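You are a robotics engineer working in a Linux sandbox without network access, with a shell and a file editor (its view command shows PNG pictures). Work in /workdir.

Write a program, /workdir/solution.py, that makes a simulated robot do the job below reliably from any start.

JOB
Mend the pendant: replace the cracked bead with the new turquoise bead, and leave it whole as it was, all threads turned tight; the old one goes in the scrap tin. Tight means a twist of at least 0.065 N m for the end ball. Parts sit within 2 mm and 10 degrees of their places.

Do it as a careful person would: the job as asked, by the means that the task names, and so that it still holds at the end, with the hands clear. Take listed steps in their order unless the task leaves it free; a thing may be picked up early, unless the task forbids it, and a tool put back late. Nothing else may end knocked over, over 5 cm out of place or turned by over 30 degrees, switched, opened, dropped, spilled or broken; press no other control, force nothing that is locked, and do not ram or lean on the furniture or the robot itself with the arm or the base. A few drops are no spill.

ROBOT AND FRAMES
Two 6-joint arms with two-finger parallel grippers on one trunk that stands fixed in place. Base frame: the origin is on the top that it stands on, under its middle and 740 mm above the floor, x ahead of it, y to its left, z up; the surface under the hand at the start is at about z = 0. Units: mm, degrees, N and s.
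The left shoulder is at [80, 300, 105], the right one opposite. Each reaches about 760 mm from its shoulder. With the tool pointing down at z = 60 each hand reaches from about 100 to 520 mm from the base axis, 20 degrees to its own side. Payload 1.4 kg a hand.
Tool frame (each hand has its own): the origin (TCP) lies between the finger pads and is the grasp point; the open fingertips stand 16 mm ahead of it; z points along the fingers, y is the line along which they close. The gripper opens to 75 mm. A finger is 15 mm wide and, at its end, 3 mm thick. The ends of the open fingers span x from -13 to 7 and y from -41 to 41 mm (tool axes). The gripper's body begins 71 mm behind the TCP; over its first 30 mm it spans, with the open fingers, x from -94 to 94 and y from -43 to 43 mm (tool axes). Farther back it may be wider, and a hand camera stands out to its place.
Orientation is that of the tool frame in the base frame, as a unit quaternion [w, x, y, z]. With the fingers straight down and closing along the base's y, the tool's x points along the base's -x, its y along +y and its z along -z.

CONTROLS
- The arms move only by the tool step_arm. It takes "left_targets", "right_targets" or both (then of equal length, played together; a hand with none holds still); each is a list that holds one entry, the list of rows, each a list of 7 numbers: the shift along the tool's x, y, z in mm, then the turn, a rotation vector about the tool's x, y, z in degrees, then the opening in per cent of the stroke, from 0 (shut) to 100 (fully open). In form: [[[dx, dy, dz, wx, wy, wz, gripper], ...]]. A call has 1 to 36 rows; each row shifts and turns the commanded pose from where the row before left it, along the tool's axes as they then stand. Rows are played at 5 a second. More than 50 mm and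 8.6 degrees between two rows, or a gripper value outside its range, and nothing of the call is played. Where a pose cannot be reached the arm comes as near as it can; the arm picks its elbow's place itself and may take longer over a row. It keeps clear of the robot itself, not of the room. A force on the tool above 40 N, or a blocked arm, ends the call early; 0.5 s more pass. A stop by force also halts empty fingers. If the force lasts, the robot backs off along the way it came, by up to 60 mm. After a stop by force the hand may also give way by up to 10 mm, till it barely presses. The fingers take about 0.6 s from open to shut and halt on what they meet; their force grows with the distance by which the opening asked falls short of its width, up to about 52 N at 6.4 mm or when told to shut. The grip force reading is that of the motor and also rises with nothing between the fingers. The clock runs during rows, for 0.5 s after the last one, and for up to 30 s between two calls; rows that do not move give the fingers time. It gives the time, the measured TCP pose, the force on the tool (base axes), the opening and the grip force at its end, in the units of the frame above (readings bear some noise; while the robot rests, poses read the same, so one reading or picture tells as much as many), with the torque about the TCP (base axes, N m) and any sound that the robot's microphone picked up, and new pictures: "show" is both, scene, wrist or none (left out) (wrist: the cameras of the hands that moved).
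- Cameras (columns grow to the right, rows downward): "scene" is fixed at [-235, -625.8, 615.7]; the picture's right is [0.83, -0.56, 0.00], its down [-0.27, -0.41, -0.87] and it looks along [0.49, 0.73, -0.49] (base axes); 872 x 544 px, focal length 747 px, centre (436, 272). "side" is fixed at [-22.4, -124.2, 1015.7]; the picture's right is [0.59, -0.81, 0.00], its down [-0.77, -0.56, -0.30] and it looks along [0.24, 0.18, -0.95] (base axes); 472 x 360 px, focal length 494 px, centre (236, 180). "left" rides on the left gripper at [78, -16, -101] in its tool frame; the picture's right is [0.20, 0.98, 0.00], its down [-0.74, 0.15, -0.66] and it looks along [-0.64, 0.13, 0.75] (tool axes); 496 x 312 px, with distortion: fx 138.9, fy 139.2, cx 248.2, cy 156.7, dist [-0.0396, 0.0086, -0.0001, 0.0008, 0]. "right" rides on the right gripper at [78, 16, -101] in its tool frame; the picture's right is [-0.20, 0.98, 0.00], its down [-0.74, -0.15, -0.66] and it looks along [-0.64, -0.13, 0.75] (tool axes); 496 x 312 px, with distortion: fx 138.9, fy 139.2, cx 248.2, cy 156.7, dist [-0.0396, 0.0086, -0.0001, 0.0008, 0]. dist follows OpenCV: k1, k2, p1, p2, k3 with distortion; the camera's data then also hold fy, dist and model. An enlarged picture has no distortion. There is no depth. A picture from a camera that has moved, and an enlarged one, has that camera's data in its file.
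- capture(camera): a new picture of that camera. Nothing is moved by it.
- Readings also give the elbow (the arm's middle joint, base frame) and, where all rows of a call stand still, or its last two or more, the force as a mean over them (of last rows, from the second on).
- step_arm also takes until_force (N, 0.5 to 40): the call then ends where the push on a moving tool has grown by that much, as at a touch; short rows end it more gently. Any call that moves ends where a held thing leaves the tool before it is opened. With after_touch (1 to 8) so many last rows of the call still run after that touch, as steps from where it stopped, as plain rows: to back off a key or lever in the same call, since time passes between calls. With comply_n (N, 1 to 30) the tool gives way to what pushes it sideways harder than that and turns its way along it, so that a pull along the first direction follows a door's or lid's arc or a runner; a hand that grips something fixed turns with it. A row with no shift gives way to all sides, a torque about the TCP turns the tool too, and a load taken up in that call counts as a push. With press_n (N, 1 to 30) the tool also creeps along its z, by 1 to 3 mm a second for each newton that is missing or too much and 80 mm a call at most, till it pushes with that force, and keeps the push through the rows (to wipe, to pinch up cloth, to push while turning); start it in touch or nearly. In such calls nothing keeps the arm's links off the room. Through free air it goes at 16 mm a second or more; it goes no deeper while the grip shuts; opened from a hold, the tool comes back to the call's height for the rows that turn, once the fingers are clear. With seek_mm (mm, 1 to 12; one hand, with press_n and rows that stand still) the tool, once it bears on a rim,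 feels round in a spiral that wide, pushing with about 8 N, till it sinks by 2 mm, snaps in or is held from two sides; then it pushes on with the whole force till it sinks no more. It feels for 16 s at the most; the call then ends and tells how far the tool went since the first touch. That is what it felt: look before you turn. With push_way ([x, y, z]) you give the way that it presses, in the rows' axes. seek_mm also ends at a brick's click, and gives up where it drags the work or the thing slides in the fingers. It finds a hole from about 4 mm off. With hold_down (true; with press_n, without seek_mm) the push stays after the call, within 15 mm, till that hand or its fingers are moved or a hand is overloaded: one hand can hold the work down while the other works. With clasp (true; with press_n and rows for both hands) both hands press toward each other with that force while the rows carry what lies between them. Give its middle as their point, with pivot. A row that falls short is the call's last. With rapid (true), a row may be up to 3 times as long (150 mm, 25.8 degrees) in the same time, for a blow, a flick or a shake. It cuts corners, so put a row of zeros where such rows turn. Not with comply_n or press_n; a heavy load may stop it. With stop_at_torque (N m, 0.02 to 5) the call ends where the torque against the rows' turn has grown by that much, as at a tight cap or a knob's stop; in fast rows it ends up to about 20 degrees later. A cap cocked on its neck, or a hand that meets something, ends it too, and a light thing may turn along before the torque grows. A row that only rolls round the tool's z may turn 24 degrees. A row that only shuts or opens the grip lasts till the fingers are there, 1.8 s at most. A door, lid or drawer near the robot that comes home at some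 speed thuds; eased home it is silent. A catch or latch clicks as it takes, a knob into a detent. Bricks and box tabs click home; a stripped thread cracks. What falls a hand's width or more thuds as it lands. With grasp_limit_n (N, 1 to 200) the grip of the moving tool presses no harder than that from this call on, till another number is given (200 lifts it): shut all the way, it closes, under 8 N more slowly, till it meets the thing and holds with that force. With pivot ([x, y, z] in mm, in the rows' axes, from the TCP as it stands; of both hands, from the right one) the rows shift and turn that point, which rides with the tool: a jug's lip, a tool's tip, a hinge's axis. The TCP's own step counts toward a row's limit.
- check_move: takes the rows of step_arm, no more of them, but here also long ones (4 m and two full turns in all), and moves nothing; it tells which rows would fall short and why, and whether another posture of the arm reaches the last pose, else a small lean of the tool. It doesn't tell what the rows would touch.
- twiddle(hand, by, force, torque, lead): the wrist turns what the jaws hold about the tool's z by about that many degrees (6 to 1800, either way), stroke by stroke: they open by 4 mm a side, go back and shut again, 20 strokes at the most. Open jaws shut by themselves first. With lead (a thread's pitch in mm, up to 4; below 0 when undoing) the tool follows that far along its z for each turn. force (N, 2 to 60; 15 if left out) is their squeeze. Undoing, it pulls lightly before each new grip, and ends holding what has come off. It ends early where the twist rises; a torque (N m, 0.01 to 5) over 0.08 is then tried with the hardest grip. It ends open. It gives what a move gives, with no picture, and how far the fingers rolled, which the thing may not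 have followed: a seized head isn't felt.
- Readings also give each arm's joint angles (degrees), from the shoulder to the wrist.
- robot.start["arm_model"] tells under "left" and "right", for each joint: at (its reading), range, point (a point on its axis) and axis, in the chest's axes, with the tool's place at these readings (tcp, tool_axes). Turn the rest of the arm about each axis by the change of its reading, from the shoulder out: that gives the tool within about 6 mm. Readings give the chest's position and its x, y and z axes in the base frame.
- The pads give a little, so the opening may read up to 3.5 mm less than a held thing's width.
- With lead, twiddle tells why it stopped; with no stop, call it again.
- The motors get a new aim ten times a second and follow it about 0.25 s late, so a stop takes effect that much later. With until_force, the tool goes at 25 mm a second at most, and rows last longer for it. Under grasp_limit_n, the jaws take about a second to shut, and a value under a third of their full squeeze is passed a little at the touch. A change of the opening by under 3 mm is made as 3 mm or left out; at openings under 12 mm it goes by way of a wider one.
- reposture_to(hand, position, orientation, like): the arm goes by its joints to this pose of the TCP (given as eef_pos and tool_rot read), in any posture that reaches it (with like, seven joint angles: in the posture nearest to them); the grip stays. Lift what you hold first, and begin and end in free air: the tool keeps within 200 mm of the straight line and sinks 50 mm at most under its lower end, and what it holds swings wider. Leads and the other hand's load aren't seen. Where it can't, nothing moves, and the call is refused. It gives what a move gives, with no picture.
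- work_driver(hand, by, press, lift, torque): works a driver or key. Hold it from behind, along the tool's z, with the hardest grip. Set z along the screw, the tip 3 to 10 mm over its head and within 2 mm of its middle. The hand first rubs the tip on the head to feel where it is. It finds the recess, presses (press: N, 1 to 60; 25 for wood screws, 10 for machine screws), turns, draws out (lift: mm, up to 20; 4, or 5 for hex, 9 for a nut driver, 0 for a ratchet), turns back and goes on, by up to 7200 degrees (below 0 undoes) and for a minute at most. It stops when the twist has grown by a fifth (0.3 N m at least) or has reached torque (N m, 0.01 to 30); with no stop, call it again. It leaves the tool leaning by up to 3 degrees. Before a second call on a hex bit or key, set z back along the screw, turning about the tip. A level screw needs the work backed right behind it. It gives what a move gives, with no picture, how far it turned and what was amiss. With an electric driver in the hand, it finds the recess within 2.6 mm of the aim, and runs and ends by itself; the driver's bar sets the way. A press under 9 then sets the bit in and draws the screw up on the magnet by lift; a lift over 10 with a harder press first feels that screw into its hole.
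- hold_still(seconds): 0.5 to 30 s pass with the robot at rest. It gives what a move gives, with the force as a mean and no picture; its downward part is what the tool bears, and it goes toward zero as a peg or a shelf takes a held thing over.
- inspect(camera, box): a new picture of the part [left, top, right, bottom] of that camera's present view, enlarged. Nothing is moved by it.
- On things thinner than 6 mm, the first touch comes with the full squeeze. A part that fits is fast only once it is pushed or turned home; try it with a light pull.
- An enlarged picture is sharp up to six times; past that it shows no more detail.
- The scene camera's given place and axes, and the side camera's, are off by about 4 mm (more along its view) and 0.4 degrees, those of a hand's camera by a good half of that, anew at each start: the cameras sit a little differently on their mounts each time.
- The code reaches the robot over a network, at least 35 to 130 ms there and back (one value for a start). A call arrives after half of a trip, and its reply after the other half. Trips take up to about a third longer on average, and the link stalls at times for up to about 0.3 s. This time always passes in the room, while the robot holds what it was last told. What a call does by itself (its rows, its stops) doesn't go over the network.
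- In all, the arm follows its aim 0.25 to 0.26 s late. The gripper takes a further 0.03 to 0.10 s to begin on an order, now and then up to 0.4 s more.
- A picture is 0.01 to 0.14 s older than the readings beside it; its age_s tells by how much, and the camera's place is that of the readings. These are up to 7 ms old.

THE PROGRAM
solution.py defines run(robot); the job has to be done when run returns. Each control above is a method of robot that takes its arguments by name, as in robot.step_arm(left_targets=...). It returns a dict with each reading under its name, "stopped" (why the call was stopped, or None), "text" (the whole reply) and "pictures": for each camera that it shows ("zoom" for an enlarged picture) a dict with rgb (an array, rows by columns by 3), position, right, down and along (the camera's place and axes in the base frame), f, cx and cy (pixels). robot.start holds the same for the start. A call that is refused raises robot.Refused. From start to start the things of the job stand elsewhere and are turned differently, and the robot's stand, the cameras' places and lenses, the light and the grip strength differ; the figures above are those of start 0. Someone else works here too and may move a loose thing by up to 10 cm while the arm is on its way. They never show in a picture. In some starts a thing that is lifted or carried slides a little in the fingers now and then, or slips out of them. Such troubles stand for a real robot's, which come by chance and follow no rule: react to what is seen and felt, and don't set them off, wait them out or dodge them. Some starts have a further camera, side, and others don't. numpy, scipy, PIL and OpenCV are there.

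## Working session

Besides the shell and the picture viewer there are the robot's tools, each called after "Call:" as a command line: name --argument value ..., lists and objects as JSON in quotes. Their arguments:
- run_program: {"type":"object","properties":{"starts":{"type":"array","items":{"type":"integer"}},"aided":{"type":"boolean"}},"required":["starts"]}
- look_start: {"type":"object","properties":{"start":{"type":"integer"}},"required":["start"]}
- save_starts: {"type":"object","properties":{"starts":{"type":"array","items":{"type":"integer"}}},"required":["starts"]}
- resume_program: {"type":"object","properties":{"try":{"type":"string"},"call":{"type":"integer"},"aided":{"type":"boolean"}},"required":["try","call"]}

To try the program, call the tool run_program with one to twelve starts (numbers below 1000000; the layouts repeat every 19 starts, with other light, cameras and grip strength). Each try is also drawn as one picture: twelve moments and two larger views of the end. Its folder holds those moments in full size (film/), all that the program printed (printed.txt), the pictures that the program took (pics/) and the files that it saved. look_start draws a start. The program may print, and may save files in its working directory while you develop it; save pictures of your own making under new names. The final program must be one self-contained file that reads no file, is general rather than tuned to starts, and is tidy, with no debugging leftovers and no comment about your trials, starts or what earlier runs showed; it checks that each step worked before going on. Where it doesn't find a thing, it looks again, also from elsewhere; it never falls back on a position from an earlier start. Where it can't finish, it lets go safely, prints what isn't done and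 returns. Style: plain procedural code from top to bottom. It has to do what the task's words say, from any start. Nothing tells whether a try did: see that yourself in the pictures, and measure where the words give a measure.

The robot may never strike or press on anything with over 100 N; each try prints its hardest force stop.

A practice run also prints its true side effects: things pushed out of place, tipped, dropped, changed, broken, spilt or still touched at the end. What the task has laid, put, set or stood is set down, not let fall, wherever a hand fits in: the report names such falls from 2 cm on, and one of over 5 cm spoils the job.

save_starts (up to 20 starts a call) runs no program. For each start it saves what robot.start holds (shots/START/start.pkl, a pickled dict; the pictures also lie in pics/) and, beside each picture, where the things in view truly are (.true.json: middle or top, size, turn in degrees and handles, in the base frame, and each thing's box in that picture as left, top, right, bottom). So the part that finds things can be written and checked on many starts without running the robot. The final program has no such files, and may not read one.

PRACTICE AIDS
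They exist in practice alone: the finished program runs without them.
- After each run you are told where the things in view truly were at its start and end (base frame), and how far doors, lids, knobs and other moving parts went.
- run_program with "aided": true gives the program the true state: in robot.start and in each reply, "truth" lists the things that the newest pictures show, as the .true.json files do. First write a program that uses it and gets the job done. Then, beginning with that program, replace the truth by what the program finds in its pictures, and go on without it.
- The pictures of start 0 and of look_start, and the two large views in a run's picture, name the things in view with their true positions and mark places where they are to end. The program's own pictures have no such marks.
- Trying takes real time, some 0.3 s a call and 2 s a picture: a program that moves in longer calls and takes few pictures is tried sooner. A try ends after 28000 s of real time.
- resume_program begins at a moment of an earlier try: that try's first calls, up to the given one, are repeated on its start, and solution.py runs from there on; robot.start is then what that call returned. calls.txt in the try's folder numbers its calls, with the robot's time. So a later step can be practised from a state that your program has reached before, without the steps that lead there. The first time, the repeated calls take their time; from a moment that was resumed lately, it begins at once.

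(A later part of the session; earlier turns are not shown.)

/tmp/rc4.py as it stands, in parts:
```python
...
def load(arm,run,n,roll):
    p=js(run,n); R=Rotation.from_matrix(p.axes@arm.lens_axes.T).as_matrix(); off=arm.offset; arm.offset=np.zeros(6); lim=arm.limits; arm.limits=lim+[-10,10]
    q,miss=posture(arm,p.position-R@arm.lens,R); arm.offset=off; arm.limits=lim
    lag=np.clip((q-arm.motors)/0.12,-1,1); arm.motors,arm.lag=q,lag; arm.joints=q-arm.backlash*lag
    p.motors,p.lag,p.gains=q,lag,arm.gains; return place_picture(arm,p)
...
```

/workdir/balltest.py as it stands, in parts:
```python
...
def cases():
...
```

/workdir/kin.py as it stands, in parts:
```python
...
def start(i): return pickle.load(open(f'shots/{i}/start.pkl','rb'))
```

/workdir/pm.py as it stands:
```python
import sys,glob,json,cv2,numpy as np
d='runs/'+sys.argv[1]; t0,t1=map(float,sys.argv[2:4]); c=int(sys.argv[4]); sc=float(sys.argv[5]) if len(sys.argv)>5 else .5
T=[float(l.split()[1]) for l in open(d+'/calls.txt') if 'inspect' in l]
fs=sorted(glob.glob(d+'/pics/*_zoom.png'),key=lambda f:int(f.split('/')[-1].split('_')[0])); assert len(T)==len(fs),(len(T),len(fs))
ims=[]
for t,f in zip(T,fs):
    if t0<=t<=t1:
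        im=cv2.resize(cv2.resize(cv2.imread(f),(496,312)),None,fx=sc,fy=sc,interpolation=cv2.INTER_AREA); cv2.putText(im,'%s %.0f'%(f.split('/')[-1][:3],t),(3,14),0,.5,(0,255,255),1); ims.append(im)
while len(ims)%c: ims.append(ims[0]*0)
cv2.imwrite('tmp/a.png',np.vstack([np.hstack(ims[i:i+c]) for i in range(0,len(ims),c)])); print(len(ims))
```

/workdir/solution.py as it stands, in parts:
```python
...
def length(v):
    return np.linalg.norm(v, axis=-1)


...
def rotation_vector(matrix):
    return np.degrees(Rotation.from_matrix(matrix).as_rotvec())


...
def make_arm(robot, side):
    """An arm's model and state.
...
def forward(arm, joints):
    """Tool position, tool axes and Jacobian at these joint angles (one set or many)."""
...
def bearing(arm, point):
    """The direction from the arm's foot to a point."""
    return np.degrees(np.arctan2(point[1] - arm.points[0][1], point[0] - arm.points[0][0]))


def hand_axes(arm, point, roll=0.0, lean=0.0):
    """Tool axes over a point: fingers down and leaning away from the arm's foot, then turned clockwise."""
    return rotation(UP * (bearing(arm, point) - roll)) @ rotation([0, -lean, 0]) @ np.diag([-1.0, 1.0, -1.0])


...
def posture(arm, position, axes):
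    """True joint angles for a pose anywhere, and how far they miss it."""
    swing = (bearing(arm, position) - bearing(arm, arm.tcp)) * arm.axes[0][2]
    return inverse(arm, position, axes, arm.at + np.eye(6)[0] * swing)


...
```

Call:
run_program --starts '[124,125,126,127,128,129,130,131,132,134,137,139]'

```text
start 124: the program ran to its end; ended at 1010 s after 751 calls; force stops 0; side effects: none; picture: runs/050_start124/film.png
truly, at the start (base frame, mm): pendant clamp middle [81.0, -119.0, 63.0], turned -86.0 degrees; onyx bead middle [81.0, -119.0, 66.0], turned -86.0 degrees; spacer bead middle [81.0, -119.0, 79.0], turned -86.0 degrees; turquoise bead middle [190.0, 90.0, 16.0], turned 164.0 degrees; amber bead middle [81.0, -119.0, 112.0], turned -86.0 degrees; end ball middle [81.0, -119.0, 126.0], turned -86.0 degrees; cracked bead middle [81.0, -119.0, 94.0], turned -86.0 degrees; scrap tin top [254.0, -228.0, 4.0], turned -71.0 degrees; scrap tin middle [254.0, -228.0, 9.0], turned -71.0 degrees; leaflet middle [447.0, -184.0, 133.0], turned -88.0 degrees; bead tray middle [212.0, 78.0, 7.0], turned -106.0 degrees
truly, at the end (base frame, mm): pendant clamp middle [80.0, -118.0, 63.0], turned -85.0 degrees; onyx bead middle [79.0, -119.0, 65.0], turned -86.0 degrees; spacer bead middle [79.0, -119.0, 79.0], turned -87.0 degrees; turquoise bead middle [79.0, -119.0, 94.0], turned -103.0 degrees; amber bead middle [79.0, -118.0, 112.0], turned -88.0 degrees; end ball middle [80.0, -118.0, 126.0], turned -130.0 degrees; cracked bead middle [254.0, -228.0, 14.0], turned -141.0 degrees; scrap tin top [254.0, -228.0, 4.0], turned -71.0 degrees; scrap tin middle [254.0, -228.0, 9.0], turned -71.0 degrees; bead tray middle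 [212.0, 78.0, 7.0], turned -106.0 degrees; leaflet middle [447.0, -184.0, 133.0], turned -88.0 degrees
The pendant is mended; the twist read at the end ball was 0.14 N m.

start 125: the program ran to its end; ended at 839 s after 599 calls; force stops 0; side effects: none; picture: runs/050_start125/film.png
truly, at the start (base frame, mm): pendant clamp middle [214.0, 25.0, 63.0], turned -109.0 degrees; onyx bead middle [214.0, 25.0, 66.0], turned -109.0 degrees; spacer bead middle [214.0, 25.0, 79.0], turned -109.0 degrees; turquoise bead middle [245.0, 187.0, 16.0], turned -65.0 degrees; amber bead middle [214.0, 25.0, 112.0], turned -109.0 degrees; end ball middle [214.0, 25.0, 126.0], turned -109.0 degrees; cracked bead middle [214.0, 25.0, 94.0], turned -109.0 degrees; scrap tin top [307.0, -135.0, 4.0], turned -76.0 degrees; bead tray middle [275.0, 200.0, 7.0], turned -109.0 degrees; scrap tin middle [307.0, -135.0, 9.0], turned -76.0 degrees; leaflet middle [524.0, -67.0, 133.0], turned -81.0 degrees
truly, at the end (base frame, mm): pendant clamp middle [214.0, 26.0, 63.0], turned -109.0 degrees; onyx bead middle [214.0, 26.0, 66.0], turned -109.0 degrees; spacer bead middle [214.0, 26.0, 79.0], turned -109.0 degrees; turquoise bead middle [245.0, 187.0, 16.0], turned -65.0 degrees; amber bead middle [296.0, -23.0, 8.0], turned -124.0 degrees; end ball middle [311.0, 37.0, 6.0], turned -158.0 degrees; cracked bead middle [208.0, -70.0, 10.0], turned -62.0 degrees; scrap tin top [307.0, -135.0, 4.0], turned -76.0 degrees; bead tray middle [275.0, 200.0, 7.0], turned -109.0 degrees; scrap tin middle [307.0, -135.0, 9.0], turned -76.0 degrees; leaflet middle [524.0, -67.0, 133.0], turned -81.0 degrees
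Setback: the hand can't get there
Setback: the hand can't get there
Setback: the hand can't get there
Setback: the hand can't get there
Setback: the hand can't get there
Setback: the hand can't get there
Not done: scrap the cracked bead
Not done: thread on the turquoise bead
Not done: thread on the amber bead
Not done: screw on the end ball

start 126: the program ran to its end; ended at 1065 s after 805 calls; force stops 0; side effects: none; picture: runs/050_start126/film.png
truly, at the start (base frame, mm): pendant clamp middle [260.0, 36.0, 63.0], turned -97.0 degrees; onyx bead middle [260.0, 36.0, 66.0], turned -97.0 degrees; spacer bead middle [260.0, 36.0, 79.0], turned -97.0 degrees; turquoise bead middle [238.0, 196.0, 16.0], turned 6.0 degrees; amber bead middle [260.0, 36.0, 112.0], turned -97.0 degrees; end ball middle [260.0, 36.0, 126.0], turned -97.0 degrees; cracked bead middle [260.0, 36.0, 94.0], turned -97.0 degrees; scrap tin top [268.0, -123.0, 4.0], turned -102.0 degrees; bead tray middle [232.0, 195.0, 7.0], turned -102.0 degrees; scrap tin middle [268.0, -123.0, 9.0], turned -102.0 degrees; leaflet middle [502.0, 30.0, 133.0], turned -74.0 degrees
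truly, at the end (base frame, mm): pendant clamp middle [260.0, 36.0, 63.0], turned -98.0 degrees; onyx bead middle [260.0, 36.0, 65.0], turned -98.0 degrees; spacer bead middle [260.0, 36.0, 79.0], turned -99.0 degrees; turquoise bead middle [260.0, 35.0, 94.0], turned -35.0 degrees; amber bead middle [260.0, 35.0, 112.0], turned -93.0 degrees; end ball middle [260.0, 36.0, 126.0], turned -138.0 degrees; cracked bead middle [268.0, -118.0, 14.0], turned 149.0 degrees; scrap tin top [268.0, -123.0, 4.0], turned -102.0 degrees; bead tray middle [232.0, 195.0, 7.0], turned -102.0 degrees; scrap tin middle [268.0, -123.0, 9.0], turned -102.0 degrees; leaflet middle [502.0, 30.0, 133.0], turned -74.0 degrees
The pendant is mended; the twist read at the end ball was 0.12 N m.

start 127: the program ran to its end; ended at 1066 s after 781 calls; force stops 0; side effects: none; picture: runs/050_start127/film.png
truly, at the start (base frame, mm): pendant clamp middle [146.0, 58.0, 63.0], turned -69.0 degrees; onyx bead middle [146.0, 58.0, 66.0], turned -69.0 degrees; spacer bead middle [146.0, 58.0, 79.0], turned -69.0 degrees; turquoise bead middle [276.0, 240.0, 16.0], turned 34.0 degrees; amber bead middle [146.0, 58.0, 112.0], turned -69.0 degrees; end ball middle [146.0, 58.0, 126.0], turned -69.0 degrees; cracked bead middle [146.0, 58.0, 94.0], turned -69.0 degrees; scrap tin top [285.0, -42.0, 4.0], turned -87.0 degrees; bead tray middle [252.0, 261.0, 7.0], turned -102.0 degrees; leaflet middle [465.0, 126.0, 133.0], turned -93.0 degrees; scrap tin middle [285.0, -42.0, 9.0], turned -87.0 degrees
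truly, at the end (base frame, mm): pendant clamp middle [146.0, 58.0, 63.0], turned -69.0 degrees; onyx bead middle [146.0, 58.0, 65.0], turned -69.0 degrees; spacer bead middle [146.0, 58.0, 79.0], turned -70.0 degrees; turquoise bead middle [146.0, 58.0, 94.0], turned -24.0 degrees; amber bead middle [146.0, 58.0, 112.0], turned -75.0 degrees; end ball middle [146.0, 58.0, 126.0], turned -114.0 degrees; cracked bead middle [283.0, -37.0, 14.0], turned -84.0 degrees; scrap tin top [285.0, -42.0, 4.0], turned -87.0 degrees; bead tray middle [252.0, 261.0, 7.0], turned -102.0 degrees; scrap tin middle [285.0, -42.0, 9.0], turned -87.0 degrees; leaflet middle [465.0, 126.0, 133.0], turned -93.0 degrees
The pendant is mended; the twist read at the end ball was 0.14 N m.

start 128: the program ran to its end; ended at 1021 s after 736 calls; force stops 0; side effects: none; picture: runs/050_start128/film.png
truly, at the start (base frame, mm): pendant clamp middle [119.0, 118.0, 63.0], turned -71.0 degrees; onyx bead middle [119.0, 118.0, 66.0], turned -71.0 degrees; spacer bead middle [119.0, 118.0, 79.0], turned -71.0 degrees; turquoise bead middle [229.0, 318.0, 16.0], turned -109.0 degrees; amber bead middle [119.0, 118.0, 112.0], turned -71.0 degrees; end ball middle [119.0, 118.0, 126.0], turned -71.0 degrees; cracked bead middle [119.0, 118.0, 94.0], turned -71.0 degrees; scrap tin top [300.0, -5.0, 4.0], turned -58.0 degrees; bead tray middle [270.0, 296.0, 7.0], turned -96.0 degrees; leaflet middle [486.0, 2.0, 133.0], turned -92.0 degrees; scrap tin middle [300.0, -5.0, 9.0], turned -58.0 degrees
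truly, at the end (base frame, mm): pendant clamp middle [119.0, 118.0, 63.0], turned -71.0 degrees; onyx bead middle [119.0, 118.0, 65.0], turned -72.0 degrees; spacer bead middle [119.0, 118.0, 79.0], turned -73.0 degrees; turquoise bead middle [119.0, 118.0, 94.0], turned -178.0 degrees; amber bead middle [120.0, 118.0, 112.0], turned -88.0 degrees; end ball middle [119.0, 118.0, 126.0], turned -119.0 degrees; cracked bead middle [301.0, -4.0, 14.0], turned -57.0 degrees; scrap tin top [300.0, -5.0, 4.0], turned -58.0 degrees; bead tray middle [270.0, 296.0, 7.0], turned -96.0 degrees; leaflet middle [486.0, 2.0, 133.0], turned -92.0 degrees; scrap tin middle [300.0, -5.0, 9.0], turned -58.0 degrees
The pendant is mended; the twist read at the end ball was 0.15 N m.

start 129: the program ran to its end; ended at 1217 s after 897 calls; force stops 0; side effects: none; picture: runs/050_start129/film.png
truly, at the start (base frame, mm): pendant clamp middle [131.0, 69.0, 63.0], turned -64.0 degrees; onyx bead middle [131.0, 69.0, 66.0], turned -64.0 degrees; spacer bead middle [131.0, 69.0, 79.0], turned -64.0 degrees; turquoise bead middle [238.0, 322.0, 16.0], turned -5.0 degrees; amber bead middle [131.0, 69.0, 112.0], turned -64.0 degrees; end ball middle [131.0, 69.0, 126.0], turned -64.0 degrees; cracked bead middle [131.0, 69.0, 94.0], turned -64.0 degrees; scrap tin top [264.0, -9.0, 4.0], turned -73.0 degrees; bead tray middle [239.0, 277.0, 7.0], turned -104.0 degrees; leaflet middle [480.0, 51.0, 133.0], turned -85.0 degrees; scrap tin middle [264.0, -9.0, 9.0], turned -73.0 degrees
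truly, at the end (base frame, mm): pendant clamp middle [131.0, 69.0, 63.0], turned -65.0 degrees; onyx bead middle [131.0, 69.0, 65.0], turned -65.0 degrees; spacer bead middle [131.0, 69.0, 79.0], turned -67.0 degrees; turquoise bead middle [131.0, 69.0, 94.0], turned -11.0 degrees; amber bead middle [131.0, 69.0, 112.0], turned -71.0 degrees; end ball middle [131.0, 69.0, 126.0], turned -104.0 degrees; cracked bead middle [264.0, -4.0, 14.0], turned -72.0 degrees; scrap tin top [264.0, -9.0, 4.0], turned -73.0 degrees; bead tray middle [239.0, 277.0, 7.0], turned -104.0 degrees; scrap tin middle [264.0, -9.0, 9.0], turned -73.0 degrees; leaflet middle [480.0, 51.0, 133.0], turned -85.0 degrees
Setback: the turquoise bead isn't where it was
Setback: stopped in row 6 (left hand): the held thing left the tool; the commanded pose is now the measured one
The pendant is mended; the twist read at the end ball was 0.13 N m.

start 130: the program ran to its end; ended at 1065 s after 811 calls; force stops 0; side effects: none; picture: runs/050_start130/film.png
truly, at the start (base frame, mm): pendant clamp middle [219.0, 51.0, 63.0], turned -94.0 degrees; onyx bead middle [219.0, 51.0, 66.0], turned -94.0 degrees; spacer bead middle [219.0, 51.0, 79.0], turned -94.0 degrees; turquoise bead middle [288.0, 163.0, 16.0], turned -134.0 degrees; amber bead middle [219.0, 51.0, 112.0], turned -94.0 degrees; end ball middle [219.0, 51.0, 126.0], turned -94.0 degrees; cracked bead middle [219.0, 51.0, 94.0], turned -94.0 degrees; scrap tin top [267.0, -67.0, 4.0], turned -86.0 degrees; bead tray middle [276.0, 198.0, 7.0], turned -96.0 degrees; scrap tin middle [267.0, -67.0, 9.0], turned -86.0 degrees; leaflet middle [503.0, 6.0, 133.0], turned -103.0 degrees; plate tray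 middle [305.0, 195.0, -303.0], turned -90.0 degrees
truly, at the end (base frame, mm): pendant clamp middle [218.0, 51.0, 63.0], turned -94.0 degrees; onyx bead middle [218.0, 52.0, 65.0], turned -95.0 degrees; spacer bead middle [218.0, 52.0, 79.0], turned -96.0 degrees; turquoise bead middle [218.0, 52.0, 94.0], turned -164.0 degrees; amber bead middle [218.0, 51.0, 112.0], turned -91.0 degrees; end ball middle [218.0, 51.0, 126.0], turned -141.0 degrees; cracked bead middle [272.0, -62.0, 14.0], turned -126.0 degrees; scrap tin top [267.0, -67.0, 4.0], turned -86.0 degrees; bead tray middle [276.0, 198.0, 7.0], turned -96.0 degrees; scrap tin middle [267.0, -67.0, 9.0], turned -86.0 degrees; leaflet middle [503.0, 6.0, 133.0], turned -103.0 degrees
The pendant is mended; the twist read at the end ball was 0.13 N m.

start 131: the program ran to its end; ended at 1061 s after 737 calls; force stops 0; side effects: none; picture: runs/050_start131/film.png
truly, at the start (base frame, mm): pendant clamp middle [131.0, 76.0, 63.0], turned -83.0 degrees; onyx bead middle [131.0, 76.0, 66.0], turned -83.0 degrees; spacer bead middle [131.0, 76.0, 79.0], turned -83.0 degrees; turquoise bead middle [238.0, 279.0, 16.0], turned -142.0 degrees; amber bead middle [131.0, 76.0, 112.0], turned -83.0 degrees; end ball middle [131.0, 76.0, 126.0], turned -83.0 degrees; cracked bead middle [131.0, 76.0, 94.0], turned -83.0 degrees; scrap tin top [276.0, -17.0, 4.0], turned 72.0 degrees; bead tray middle [269.0, 250.0, 7.0], turned -89.0 degrees; leaflet middle [505.0, -12.0, 133.0], turned -106.0 degrees; scrap tin middle [276.0, -17.0, 9.0], turned 72.0 degrees
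truly, at the end (base frame, mm): pendant clamp middle [131.0, 76.0, 63.0], turned -83.0 degrees; onyx bead middle [131.0, 76.0, 65.0], turned -84.0 degrees; spacer bead middle [131.0, 76.0, 79.0], turned -84.0 degrees; turquoise bead middle [131.0, 76.0, 94.0], turned 144.0 degrees; amber bead middle [131.0, 76.0, 112.0], turned -84.0 degrees; end ball middle [131.0, 76.0, 126.0], turned -106.0 degrees; cracked bead middle [273.0, -18.0, 14.0], turned -26.0 degrees; scrap tin top [276.0, -17.0, 4.0], turned 72.0 degrees; bead tray middle [269.0, 250.0, 7.0], turned -89.0 degrees; scrap tin middle [276.0, -17.0, 9.0], turned 72.0 degrees; leaflet middle [505.0, -12.0, 133.0], turned -106.0 degrees
The pendant is mended; the twist read at the end ball was 0.15 N m.

start 132: the program ran to its end; ended at 1097 s after 800 calls; force stops 0; side effects: none; picture: runs/050_start132/film.png
truly, at the start (base frame, mm): pendant clamp middle [212.0, 41.0, 63.0], turned -62.0 degrees; onyx bead middle [212.0, 41.0, 66.0], turned -62.0 degrees; spacer bead middle [212.0, 41.0, 79.0], turned -62.0 degrees; turquoise bead middle [242.0, 146.0, 16.0], turned 72.0 degrees; amber bead middle [212.0, 41.0, 112.0], turned -62.0 degrees; end ball middle [212.0, 41.0, 126.0], turned -62.0 degrees; cracked bead middle [212.0, 41.0, 94.0], turned -62.0 degrees; scrap tin top [257.0, -119.0, 4.0], turned -114.0 degrees; bead tray middle [270.0, 190.0, 7.0], turned -90.0 degrees; leaflet middle [485.0, 76.0, 133.0], turned -101.0 degrees; scrap tin middle [257.0, -119.0, 9.0], turned -114.0 degrees
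truly, at the end (base frame, mm): pendant clamp middle [212.0, 41.0, 63.0], turned -63.0 degrees; onyx bead middle [212.0, 41.0, 65.0], turned -63.0 degrees; spacer bead middle [212.0, 41.0, 79.0], turned -64.0 degrees; turquoise bead middle [212.0, 41.0, 94.0], turned 81.0 degrees; amber bead middle [212.0, 41.0, 112.0], turned 56.0 degrees; end ball middle [212.0, 41.0, 126.0], turned -94.0 degrees; cracked bead middle [256.0, -109.0, 14.0], turned -135.0 degrees; scrap tin top [257.0, -119.0, 4.0], turned -114.0 degrees; bead tray middle [269.0, 190.0, 7.0], turned -90.0 degrees; scrap tin middle [257.0, -119.0, 9.0], turned -114.0 degrees; leaflet middle [485.0, 76.0, 133.0], turned -101.0 degrees
The pendant is mended; the twist read at the end ball was 0.12 N m.

start 134: the program ran to its end; ended at 1078 s after 815 calls; force stops 0; side effects: none; picture: runs/050_start134/film.png
truly, at the start (base frame, mm): pendant clamp middle [261.0, 102.0, 63.0], turned -82.0 degrees; onyx bead middle [261.0, 102.0, 66.0], turned -82.0 degrees; spacer bead middle [261.0, 102.0, 79.0], turned -82.0 degrees; turquoise bead middle [216.0, 189.0, 16.0], turned 40.0 degrees; amber bead middle [261.0, 102.0, 112.0], turned -82.0 degrees; end ball middle [261.0, 102.0, 126.0], turned -82.0 degrees; cracked bead middle [261.0, 102.0, 94.0], turned -82.0 degrees; scrap tin top [207.0, -84.0, 4.0], turned -97.0 degrees; bead tray middle [220.0, 240.0, 7.0], turned -90.0 degrees; leaflet middle [425.0, 145.0, 133.0], turned -93.0 degrees; scrap tin middle [207.0, -84.0, 9.0], turned -97.0 degrees
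truly, at the end (base frame, mm): pendant clamp middle [261.0, 102.0, 63.0], turned -82.0 degrees; onyx bead middle [261.0, 102.0, 65.0], turned -83.0 degrees; spacer bead middle [261.0, 102.0, 79.0], turned -84.0 degrees; turquoise bead middle [261.0, 102.0, 94.0], turned 64.0 degrees; amber bead middle [261.0, 102.0, 112.0], turned -84.0 degrees; end ball middle [261.0, 102.0, 126.0], turned 127.0 degrees; cracked bead middle [206.0, -83.0, 14.0], turned -135.0 degrees; scrap tin top [207.0, -84.0, 4.0], turned -97.0 degrees; bead tray middle [220.0, 240.0, 7.0], turned -90.0 degrees; leaflet middle [425.0, 145.0, 133.0], turned -93.0 degrees; scrap tin middle [207.0, -84.0, 9.0], turned -97.0 degrees
Setback: the end ball isn't where it was
The pendant is mended; the twist read at the end ball was 0.16 N m.

start 137: the program ran to its end; ended at 1083 s after 849 calls; force stops 0; side effects: none; picture: runs/050_start137/film.png
truly, at the start (base frame, mm): pendant clamp middle [435.0, 160.0, 63.0], turned 141.0 degrees; onyx bead middle [435.0, 160.0, 66.0], turned 141.0 degrees; spacer bead middle [435.0, 160.0, 79.0], turned 141.0 degrees; turquoise bead middle [582.0, 50.0, 16.0], turned -84.0 degrees; amber bead middle [435.0, 160.0, 112.0], turned 141.0 degrees; end ball middle [435.0, 160.0, 126.0], turned 141.0 degrees; cracked bead middle [435.0, 160.0, 94.0], turned 141.0 degrees; scrap tin top [292.0, 59.0, 4.0], turned 152.0 degrees; leaflet middle [345.0, -162.0, 133.0], turned -177.0 degrees; scrap tin middle [292.0, 59.0, 9.0], turned 152.0 degrees; bead tray middle [587.0, 48.0, 7.0], turned -171.0 degrees
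truly, at the end (base frame, mm): pendant clamp middle [434.0, 160.0, 63.0], turned 141.0 degrees; onyx bead middle [434.0, 160.0, 65.0], turned 140.0 degrees; spacer bead middle [434.0, 160.0, 79.0], turned 139.0 degrees; turquoise bead middle [435.0, 159.0, 94.0], turned -81.0 degrees; amber bead middle [434.0, 159.0, 112.0], turned 131.0 degrees; end ball middle [434.0, 160.0, 126.0], turned 75.0 degrees; cracked bead middle [293.0, 59.0, 14.0], turned 130.0 degrees; scrap tin top [292.0, 59.0, 4.0], turned 152.0 degrees; leaflet middle [345.0, -162.0, 133.0], turned -177.0 degrees; scrap tin middle [292.0, 59.0, 9.0], turned 152.0 degrees; bead tray middle [588.0, 48.0, 7.0], turned -171.0 degrees
The pendant is mended; the twist read at the end ball was 0.15 N m.

start 139: the program ran to its end; ended at 1099 s after 812 calls; force stops 0; side effects: none; picture: runs/050_start139/film.png
truly, at the start (base frame, mm): pendant clamp middle [129.0, -28.0, 63.0], turned -63.0 degrees; onyx bead middle [129.0, -28.0, 66.0], turned -63.0 degrees; spacer bead middle [129.0, -28.0, 79.0], turned -63.0 degrees; turquoise bead middle [319.0, 138.0, 10.0], turned -6.0 degrees; amber bead middle [129.0, -28.0, 112.0], turned -63.0 degrees; end ball middle [129.0, -28.0, 126.0], turned -63.0 degrees; cracked bead middle [129.0, -28.0, 94.0], turned -63.0 degrees; scrap tin top [223.0, -186.0, 4.0], turned -60.0 degrees; scrap tin middle [223.0, -186.0, 9.0], turned -60.0 degrees; bead tray middle [226.0, 129.0, 7.0], turned -99.0 degrees; leaflet middle [460.0, -73.0, 133.0], turned -91.0 degrees
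truly, at the end (base frame, mm): pendant clamp middle [129.0, -28.0, 63.0], turned -63.0 degrees; onyx bead middle [129.0, -29.0, 65.0], turned -64.0 degrees; spacer bead middle [129.0, -29.0, 79.0], turned -65.0 degrees; turquoise bead middle [129.0, -29.0, 94.0], turned 92.0 degrees; amber bead middle [129.0, -29.0, 112.0], turned -60.0 degrees; end ball middle [129.0, -28.0, 126.0], turned -87.0 degrees; cracked bead middle [219.0, -188.0, 14.0], turned -113.0 degrees; scrap tin top [222.0, -187.0, 4.0], turned -60.0 degrees; scrap tin middle [222.0, -187.0, 9.0], turned -60.0 degrees; bead tray middle [226.0, 129.0, 7.0], turned -99.0 degrees; leaflet middle [460.0, -73.0, 133.0], turned -91.0 degrees
The pendant is mended; the twist read at the end ball was 0.12 N m.
```

```bash
cd /workdir; python3 pm.py 050_start125 330 480 6 0.5
```

```text
18
```

View /workdir/tmp/a.png

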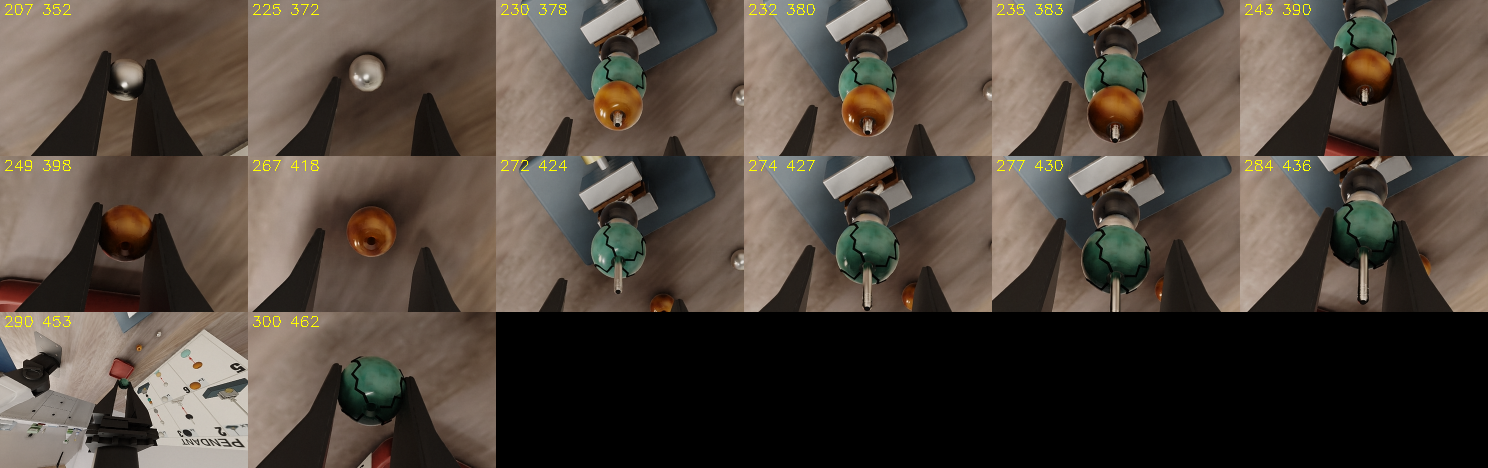

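View /workdir/runs/050_start125/film.png

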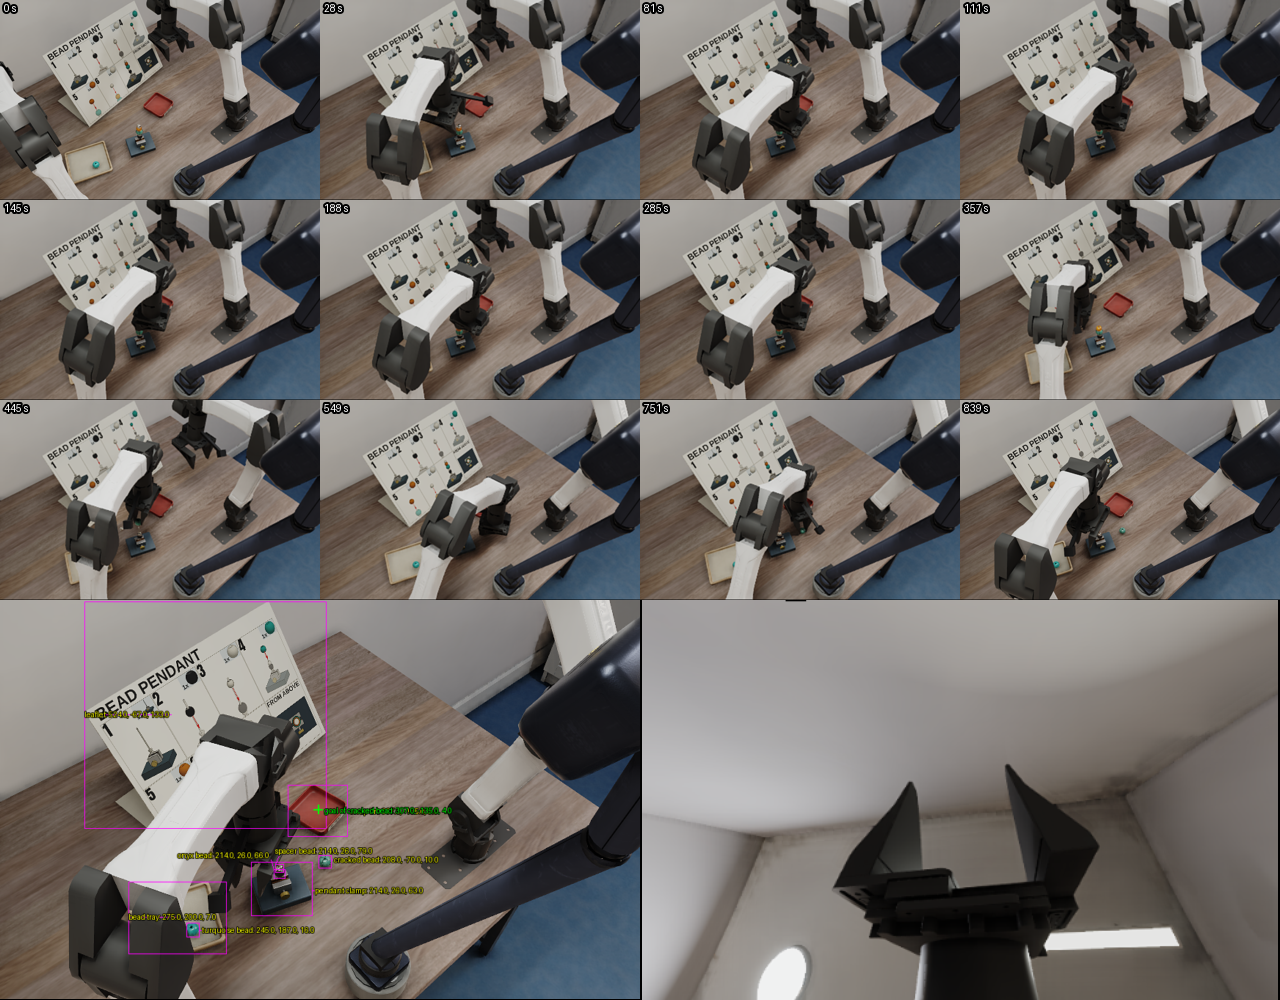

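```bash
cd /workdir && awk '$2>436 && $2<464' runs/050_start125/calls.txt | awk '{printf "%s:%s:%s ",$1,$2,$4}'; echo; ls runs/050_start125/pics | sed -n '/^290/p'; cat runs/050_start125/pics/290_zoom.json; python3 - <<'E'
import pickle,numpy as np
from types import SimpleNamespace as NS
import solution as S
np.set_printoptions(precision=1,suppress=True)
st=pickle.load(open('shots/11/start.pkl','rb'))
arm=S.make_arm(NS(start=st),'left'); print(arm.points[0],arm.limits)
for off in (0,3,6,-3):
    arm.offset=np.array([0,0,off,0,0,0.])
    for lean in (0,5,10,15,20):
        r=[]
        for z in (20,60,172):
            p=np.array([307,-135,z]); j,m=S.posture(arm,p,S.hand_axes(arm,p,0,lean)); r.append((j,round(m,1)))
        print(off,lean,r)
E
ls runs | grep -E "start(11|30|49|106)$"
```

```text
250:441.0:step_arm 251:444.5:step_arm 252:450.5:step_arm 253:453.3:step_arm 254:453.4:inspect 255:454.6:step_arm 256:455.7:step_arm 257:456.7:step_arm 258:456.9:check_move 259:457.0:check_move 260:457.2:check_move 261:457.3:check_move 262:457.5:check_move 263:461.9:step_arm 264:462.1:inspect 
290_zoom.json
290_zoom.png
{"position": [200.7, 12.8, 257.1], "right": [0.7565, 0.6533, -0.0323], "down": [0.3922, -0.4136, 0.8217], "along": [0.5234, -0.6342, -0.5691], "f": 133.8, "cx": 249.1, "cy": 156.4, "age_s": 0.047}[ 60.  300.   64.2] [[-148.  173.]
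 [ -88.  118.]
 [  42.  175.]
 [ -88.   88.]
 [   2.  178.]
 [-118.  118.]]
0 0 [(array([60.4, 56.9, 43.5, 67.6, 90. ,  0. ]), np.float64(12.0)), (array([40.4, 70.7, 43.5, 86.5, 21.2, 58.5]), np.float64(111.7)), (array([40.3, 58.2, 43.5, 86.5, 16.7, 58. ]), np.float64(107.4))]
0 5 [(array([60.4, 56.9, 43.5, 67.6, 90. ,  0. ]), np.float64(7.0)), (array([60.4, 52.1, 43.5, 68.9, 90. ,  0. ]), np.float64(10.6)), (array([40.2, 58.4, 43.5, 86.5, 16.2, 56.8]), np.float64(108.7))]
0 10 [(array([60.4, 56.9, 43.5, 67.5, 90. ,  0. ]), np.float64(2.1)), (array([60.4, 52.1, 43.5, 68.8, 90. ,  0. ]), np.float64(5.6)), (array([40.2, 58.6, 43.5, 86.5, 15.4, 55.3]), np.float64(110.1))]
0 15 [(array([60.4, 52.1, 52.5, 60.4, 90. ,  0. ]), np.float64(0.0)), (array([60.4, 52.1, 43.5, 68.8, 90. ,  0. ]), np.float64(0.6)), (array([40.2, 59. , 43.5, 86.5, 14.2, 53.3]), np.float64(111.5))]
0 20 [(array([60.4, 45.6, 64.7, 49.7, 90. ,  0. ]), np.float64(0.0)), (array([60.4, 45.2, 56.4, 58.4, 90. ,  0. ]), np.float64(0.0)), (array([60.4, 38.8, 43.5, 68.3, 90. ,  0. ]), np.float64(9.4))]
3 0 [(array([60.4, 55.3, 46.5, 65.3, 90. ,  0. ]), np.float64(12.9)), (array([60.4, 50.5, 46.5, 66.6, 90. ,  0. ]), np.float64(16.4)), (array([40.2, 59.1, 46.5, 86.5, 10.3, 56.9]), np.float64(112.9))]
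3 5 [(array([60.4, 55.3, 46.5, 65.3, 90. ,  0. ]), np.float64(7.9)), (array([60.4, 50.5, 46.5, 66.6, 90. ,  0. ]), np.float64(11.4)), (array([40.2, 59.4, 46.5, 86.5,  9.3, 55. ]), np.float64(114.3))]
3 10 [(array([60.4, 55.3, 46.5, 65.2, 90. ,  0. ]), np.float64(3.0)), (array([60.4, 50.5, 46.5, 66.5, 90. ,  0. ]), np.float64(6.5)), (array([60.4, 37.3, 46.5, 66. , 90. ,  0. ]), np.float64(20.2))]
3 15 [(array([60.4, 52.1, 52.5, 60.4, 90. ,  0. ]), np.float64(0.0)), (array([60.4, 50.5, 46.5, 66.5, 90. ,  0. ]), np.float64(1.5)), (array([60.4, 37.3, 46.5, 66. , 90. ,  0. ]), np.float64(15.3))]
3 20 [(array([60.4, 45.6, 64.7, 49.7, 90. ,  0. ]), np.float64(0.0)), (array([60.4, 45.2, 56.4, 58.4, 90. ,  0. ]), np.float64(0.0)), (array([60.4, 37.2, 46.5, 66. , 90. ,  0. ]), np.float64(10.3))]
6 0 [(array([60.4, 53.7, 49.5, 62.9, 90. ,  0. ]), np.float64(13.9)), (array([60.4, 48.9, 49.5, 64.2, 90. ,  0. ]), np.float64(17.4)), (array([60.4, 35.7, 49.5, 63.7, 90. ,  0. ]), np.float64(31.2))]
6 5 [(array([60.4, 53.7, 49.5, 62.9, 90. ,  0. ]), np.float64(8.9)), (array([60.4, 48.9, 49.5, 64.2, 90. ,  0. ]), np.float64(12.4)), (array([60.4, 35.7, 49.5, 63.7, 90. ,  0. ]), np.float64(26.2))]
6 10 [(array([60.4, 53.7, 49.5, 62.9, 90. ,  0. ]), np.float64(3.9)), (array([60.4, 48.9, 49.5, 64.2, 90. ,  0. ]), np.float64(7.4)), (array([60.4, 35.7, 49.5, 63.6, 90. ,  0. ]), np.float64(21.2))]
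6 15 [(array([60.4, 52.1, 52.5, 60.4, 90. ,  0. ]), np.float64(0.0)), (array([60.4, 48.9, 49.5, 64.2, 90. ,  0. ]), np.float64(2.5)), (array([60.4, 35.7, 49.5, 63.6, 90. ,  0. ]), np.float64(16.2))]
6 20 [(array([60.4, 45.6, 64.7, 49.7, 90. ,  0. ]), np.float64(0.0)), (array([60.4, 45.2, 56.4, 58.4, 90. ,  0. ]), np.float64(0.0)), (array([60.4, 35.7, 49.5, 63.6, 90. ,  0. ]), np.float64(11.3))]
-3 0 [(array([60.4, 58.5, 40.5, 69.8, 90. ,  0. ]), np.float64(11.2)), (array([41.3, 68.2, 40.5, 86.5, 32.2, 62.8]), np.float64(104.8)), (array([40.6, 57. , 40.5, 86.5, 24. , 59. ]), np.float64(101.5))]
-3 5 [(array([60.4, 58.5, 40.5, 69.8, 90. ,  0. ]), np.float64(6.2)), (array([60.4, 53.7, 40.5, 71.1, 90. ,  0. ]), np.float64(9.7)), (array([40.6, 57. , 40.5, 86.5, 24. , 58.5]), np.float64(102.6))]
-3 10 [(array([60.4, 58.5, 40.5, 69.8, 90. ,  0. ]), np.float64(1.3)), (array([60.4, 53.7, 40.5, 71.1, 90. ,  0. ]), np.float64(4.8)), (array([40.6, 57. , 40.5, 86.5, 23.9, 57.9]), np.float64(103.8))]
-3 15 [(array([60.4, 52.1, 52.5, 60.4, 90. ,  0. ]), np.float64(0.0)), (array([60.4, 53.3, 41.3, 70.5, 90. ,  0. ]), np.float64(0.0)), (array([40.5, 57. , 40.5, 86.5, 23.7, 57.2]), np.float64(105.2))]
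-3 20 [(array([60.4, 45.6, 64.7, 49.7, 90. ,  0. ]), np.float64(0.0)), (array([60.4, 45.2, 56.4, 58.4, 90. ,  0. ]), np.float64(0.0)), (array([60.4, 40.4, 40.5, 70.5, 90. ,  0. ]), np.float64(8.6))]
002_start11
014_start11
028_start11
029_start11
031_start30
036_start49
037_start106
```

```bash
cd /workdir && python3 pm.py 050_start125 452 454 1 2 && cp tmp/a.png tmp/b.png && python3 pm.py 050_start134 590 1100 8 0.38
```

```text
1
32
```

View /workdir/tmp/b.png

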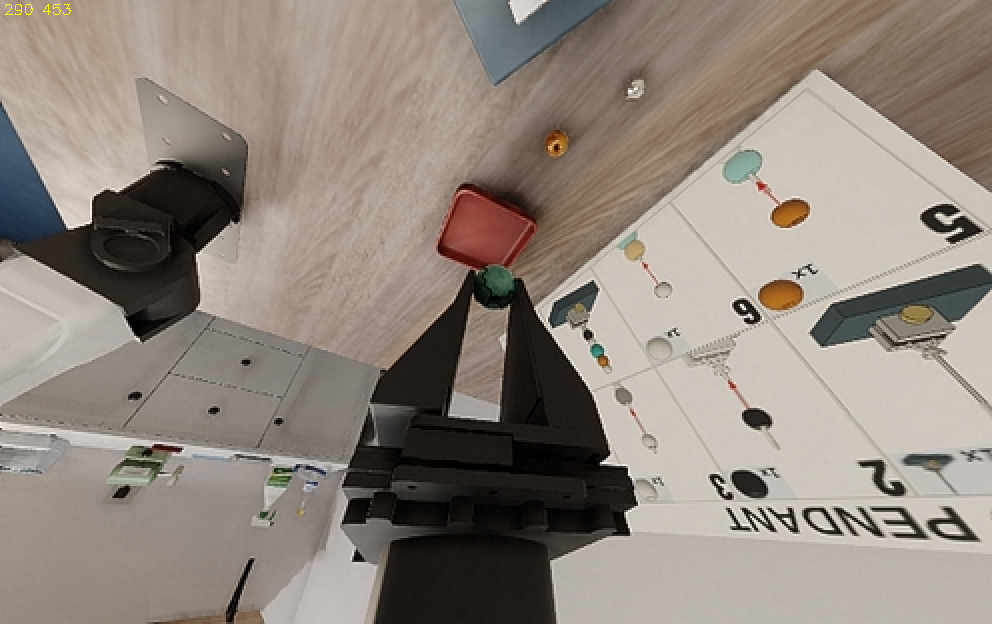

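View /workdir/tmp/a.png

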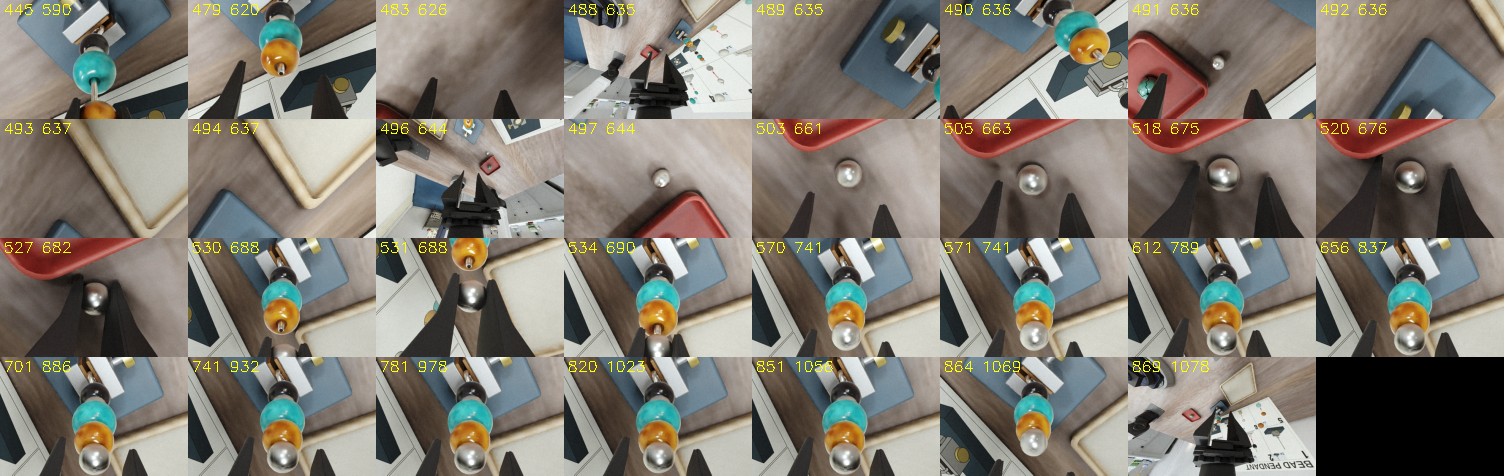

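```bash
cd /workdir && cat > ikt.py <<'E'
import pickle,time,numpy as np
from types import SimpleNamespace as NS
import solution as S
from solution import *
np.set_printoptions(precision=1,suppress=True,linewidth=160)
st=pickle.load(open('shots/11/start.pkl','rb'))
arm=S.make_arm(NS(start=st),'left')
def inv(arm, position, axes, joints, thrift=0.0, c=0.0, trace=False):
    low, high = arm.limits.T + arm.offset + [[1.5], [-1.5]]
    weight = np.array([1.0, 1.0, 1.0, 0.3, 0.3, 0.3])
    first = joints = np.clip(joints, low, high)
    for it in range(40):
        now, now_axes, jacobian = forward(arm, joints)
        error = np.r_[position - now, rotation_vector(axes @ now_axes.T)]
        if trace: print(it,joints,error)
        free = np.ones(6)
        damping = 1e-3 + c * length(error * weight)
        for _ in range(2):
            system = jacobian * weight[:, None] * free
            step = np.linalg.solve(system.T @ system + (damping + thrift) * np.eye(6),
                                   system.T @ (error * weight) + thrift * free * (first - joints))
            free[((joints <= low) & (step < 0)) | ((joints >= high) & (step > 0))] = 0
        if np.abs(step).max() < 0.002:
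            break
        joints = np.clip(joints + step * min(1.0, 15 / np.abs(step).max()), low, high)
    inv.its+=it
    return joints, length(error)
inv.its=0
p=np.array([307,-135,60.]); swing=(bearing(arm,p)-bearing(arm,arm.tcp))*arm.axes[0][2]
inv(arm,p,hand_axes(arm,p),arm.at+np.eye(6)[0]*swing,trace=True)
rng=np.random.default_rng(0); cases=[]
for k in range(500):
    r,a=rng.uniform(150,620),rng.uniform(-1.5,.3); p=np.array([60+r*np.cos(a),300+r*np.sin(a),rng.uniform(15,180)])
    cases.append((p,hand_axes(arm,p,rng.uniform(-105,105)*(k%2),rng.uniform(0,44)*(k%3>0)),rng.normal(0,2.5,6)))
res={}
for c in (0,.01,.03,.1,.3):
    inv.its=0; out=[]
    for p,A,o in cases:
        arm.offset=o; swing=(bearing(arm,p)-bearing(arm,arm.tcp))*arm.axes[0][2]
        out.append(inv(arm,p,A,arm.at+np.eye(6)[0]*swing,c=c)[1])
    res[c]=np.array(out); print(c,'its',inv.its/500)
best=np.min(list(res.values()),axis=0)
for c,v in res.items(): print(c,'worse by 5:',(v>best+5).sum(),'lost reachable:',((best<.5)&(v>.5)).sum(),'of',(best<.5).sum())
E
python3 ikt.py
```

```text
0 [60.1 25.3 75.5 80.  89.6  0.5] [  80.5 -141.7  -57.2   -0.5   -0.7   -0.8]
1 [60.3 38.8 60.5 80.8 89.7  0.4] [ 53.4 -93.8 -30.2   0.   -0.3  -0.5]
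2 [60.3 49.2 45.5 84.8 89.8  0.3] [ 36.3 -63.6 -16.1   0.5   0.1  -0.3]
3 [60.4 58.2 43.5 86.5 89.9  0.2] [ 40.4 -70.9  38.5  -7.1  -4.1  -0.2]
4 [59.8 50.6 43.5 86.5 88.8  1.4] [ 36.5 -64.4 -15.4   0.1  -1.3  -2. ]
5 [53.7 52.1 43.5 86.5 76.  12. ] [ 34.4 -62.1 -11.3   4.5 -13.5 -18.9]
6 [47.4 54.4 43.5 86.5 61.  21.4] [ 26.5 -55.6 -16.5   8.7 -28.5 -34.8]
7 [42.4 58.8 43.5 86.5 46.  28.9] [ 16.1 -46.5 -17.7  10.7 -44.9 -47.8]
8 [39.5 64.7 43.5 86.5 31.  35.4] [  6.  -34.8 -13.9  10.4 -62.3 -58.4]
9 [39.  71.8 43.5 86.5 16.  42.1] [  0.  -19.   -4.6   7.  -80.5 -67.5]
10 [40.3 73.2 43.5 86.5 13.6 48.3] [  5.8  -8.7  -1.4   1.3 -84.3 -72.2]
11 [40.3 72.1 43.5 86.5 17.3 53.5] [  5.3  -8.4  -1.6  -2.7 -81.1 -76.1]
12 [40.3 71.3 43.5 86.5 19.4 56.3] [  5.4  -8.2  -1.7  -4.7 -79.  -78.2]
13 [40.4 71.  43.5 86.5 20.5 57.6] [  5.5  -8.1  -1.7  -5.6 -78.  -79.1]
14 [40.4 70.8 43.5 86.5 20.9 58.1] [  5.5  -8.1  -1.7  -6.  -77.6 -79.6]
15 [40.4 70.8 43.5 86.5 21.1 58.3] [  5.5  -8.1  -1.7  -6.1 -77.4 -79.7]
16 [40.4 70.8 43.5 86.5 21.2 58.4] [  5.5  -8.1  -1.7  -6.2 -77.3 -79.8]
17 [40.4 70.7 43.5 86.5 21.2 58.5] [  5.5  -8.1  -1.7  -6.2 -77.3 -79.8]
18 [40.4 70.7 43.5 86.5 21.2 58.5] [  5.5  -8.1  -1.7  -6.2 -77.3 -79.8]
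19 [40.4 70.7 43.5 86.5 21.2 58.5] [  5.5  -8.1  -1.7  -6.2 -77.3 -79.9]
20 [40.4 70.7 43.5 86.5 21.2 58.5] [  5.5  -8.1  -1.7  -6.2 -77.3 -79.9]
0 its 9.05
0.01 its 10.764
0.03 its 18.454
0.1 its 33.532
0.3 its 37.614
0 worse by 5: 36 lost reachable: 0 of 337
0.01 worse by 5: 0 lost reachable: 1 of 337
0.03 worse by 5: 0 lost reachable: 1 of 337
0.1 worse by 5: 93 lost reachable: 136 of 337
0.3 worse by 5: 322 lost reachable: 289 of 337
```

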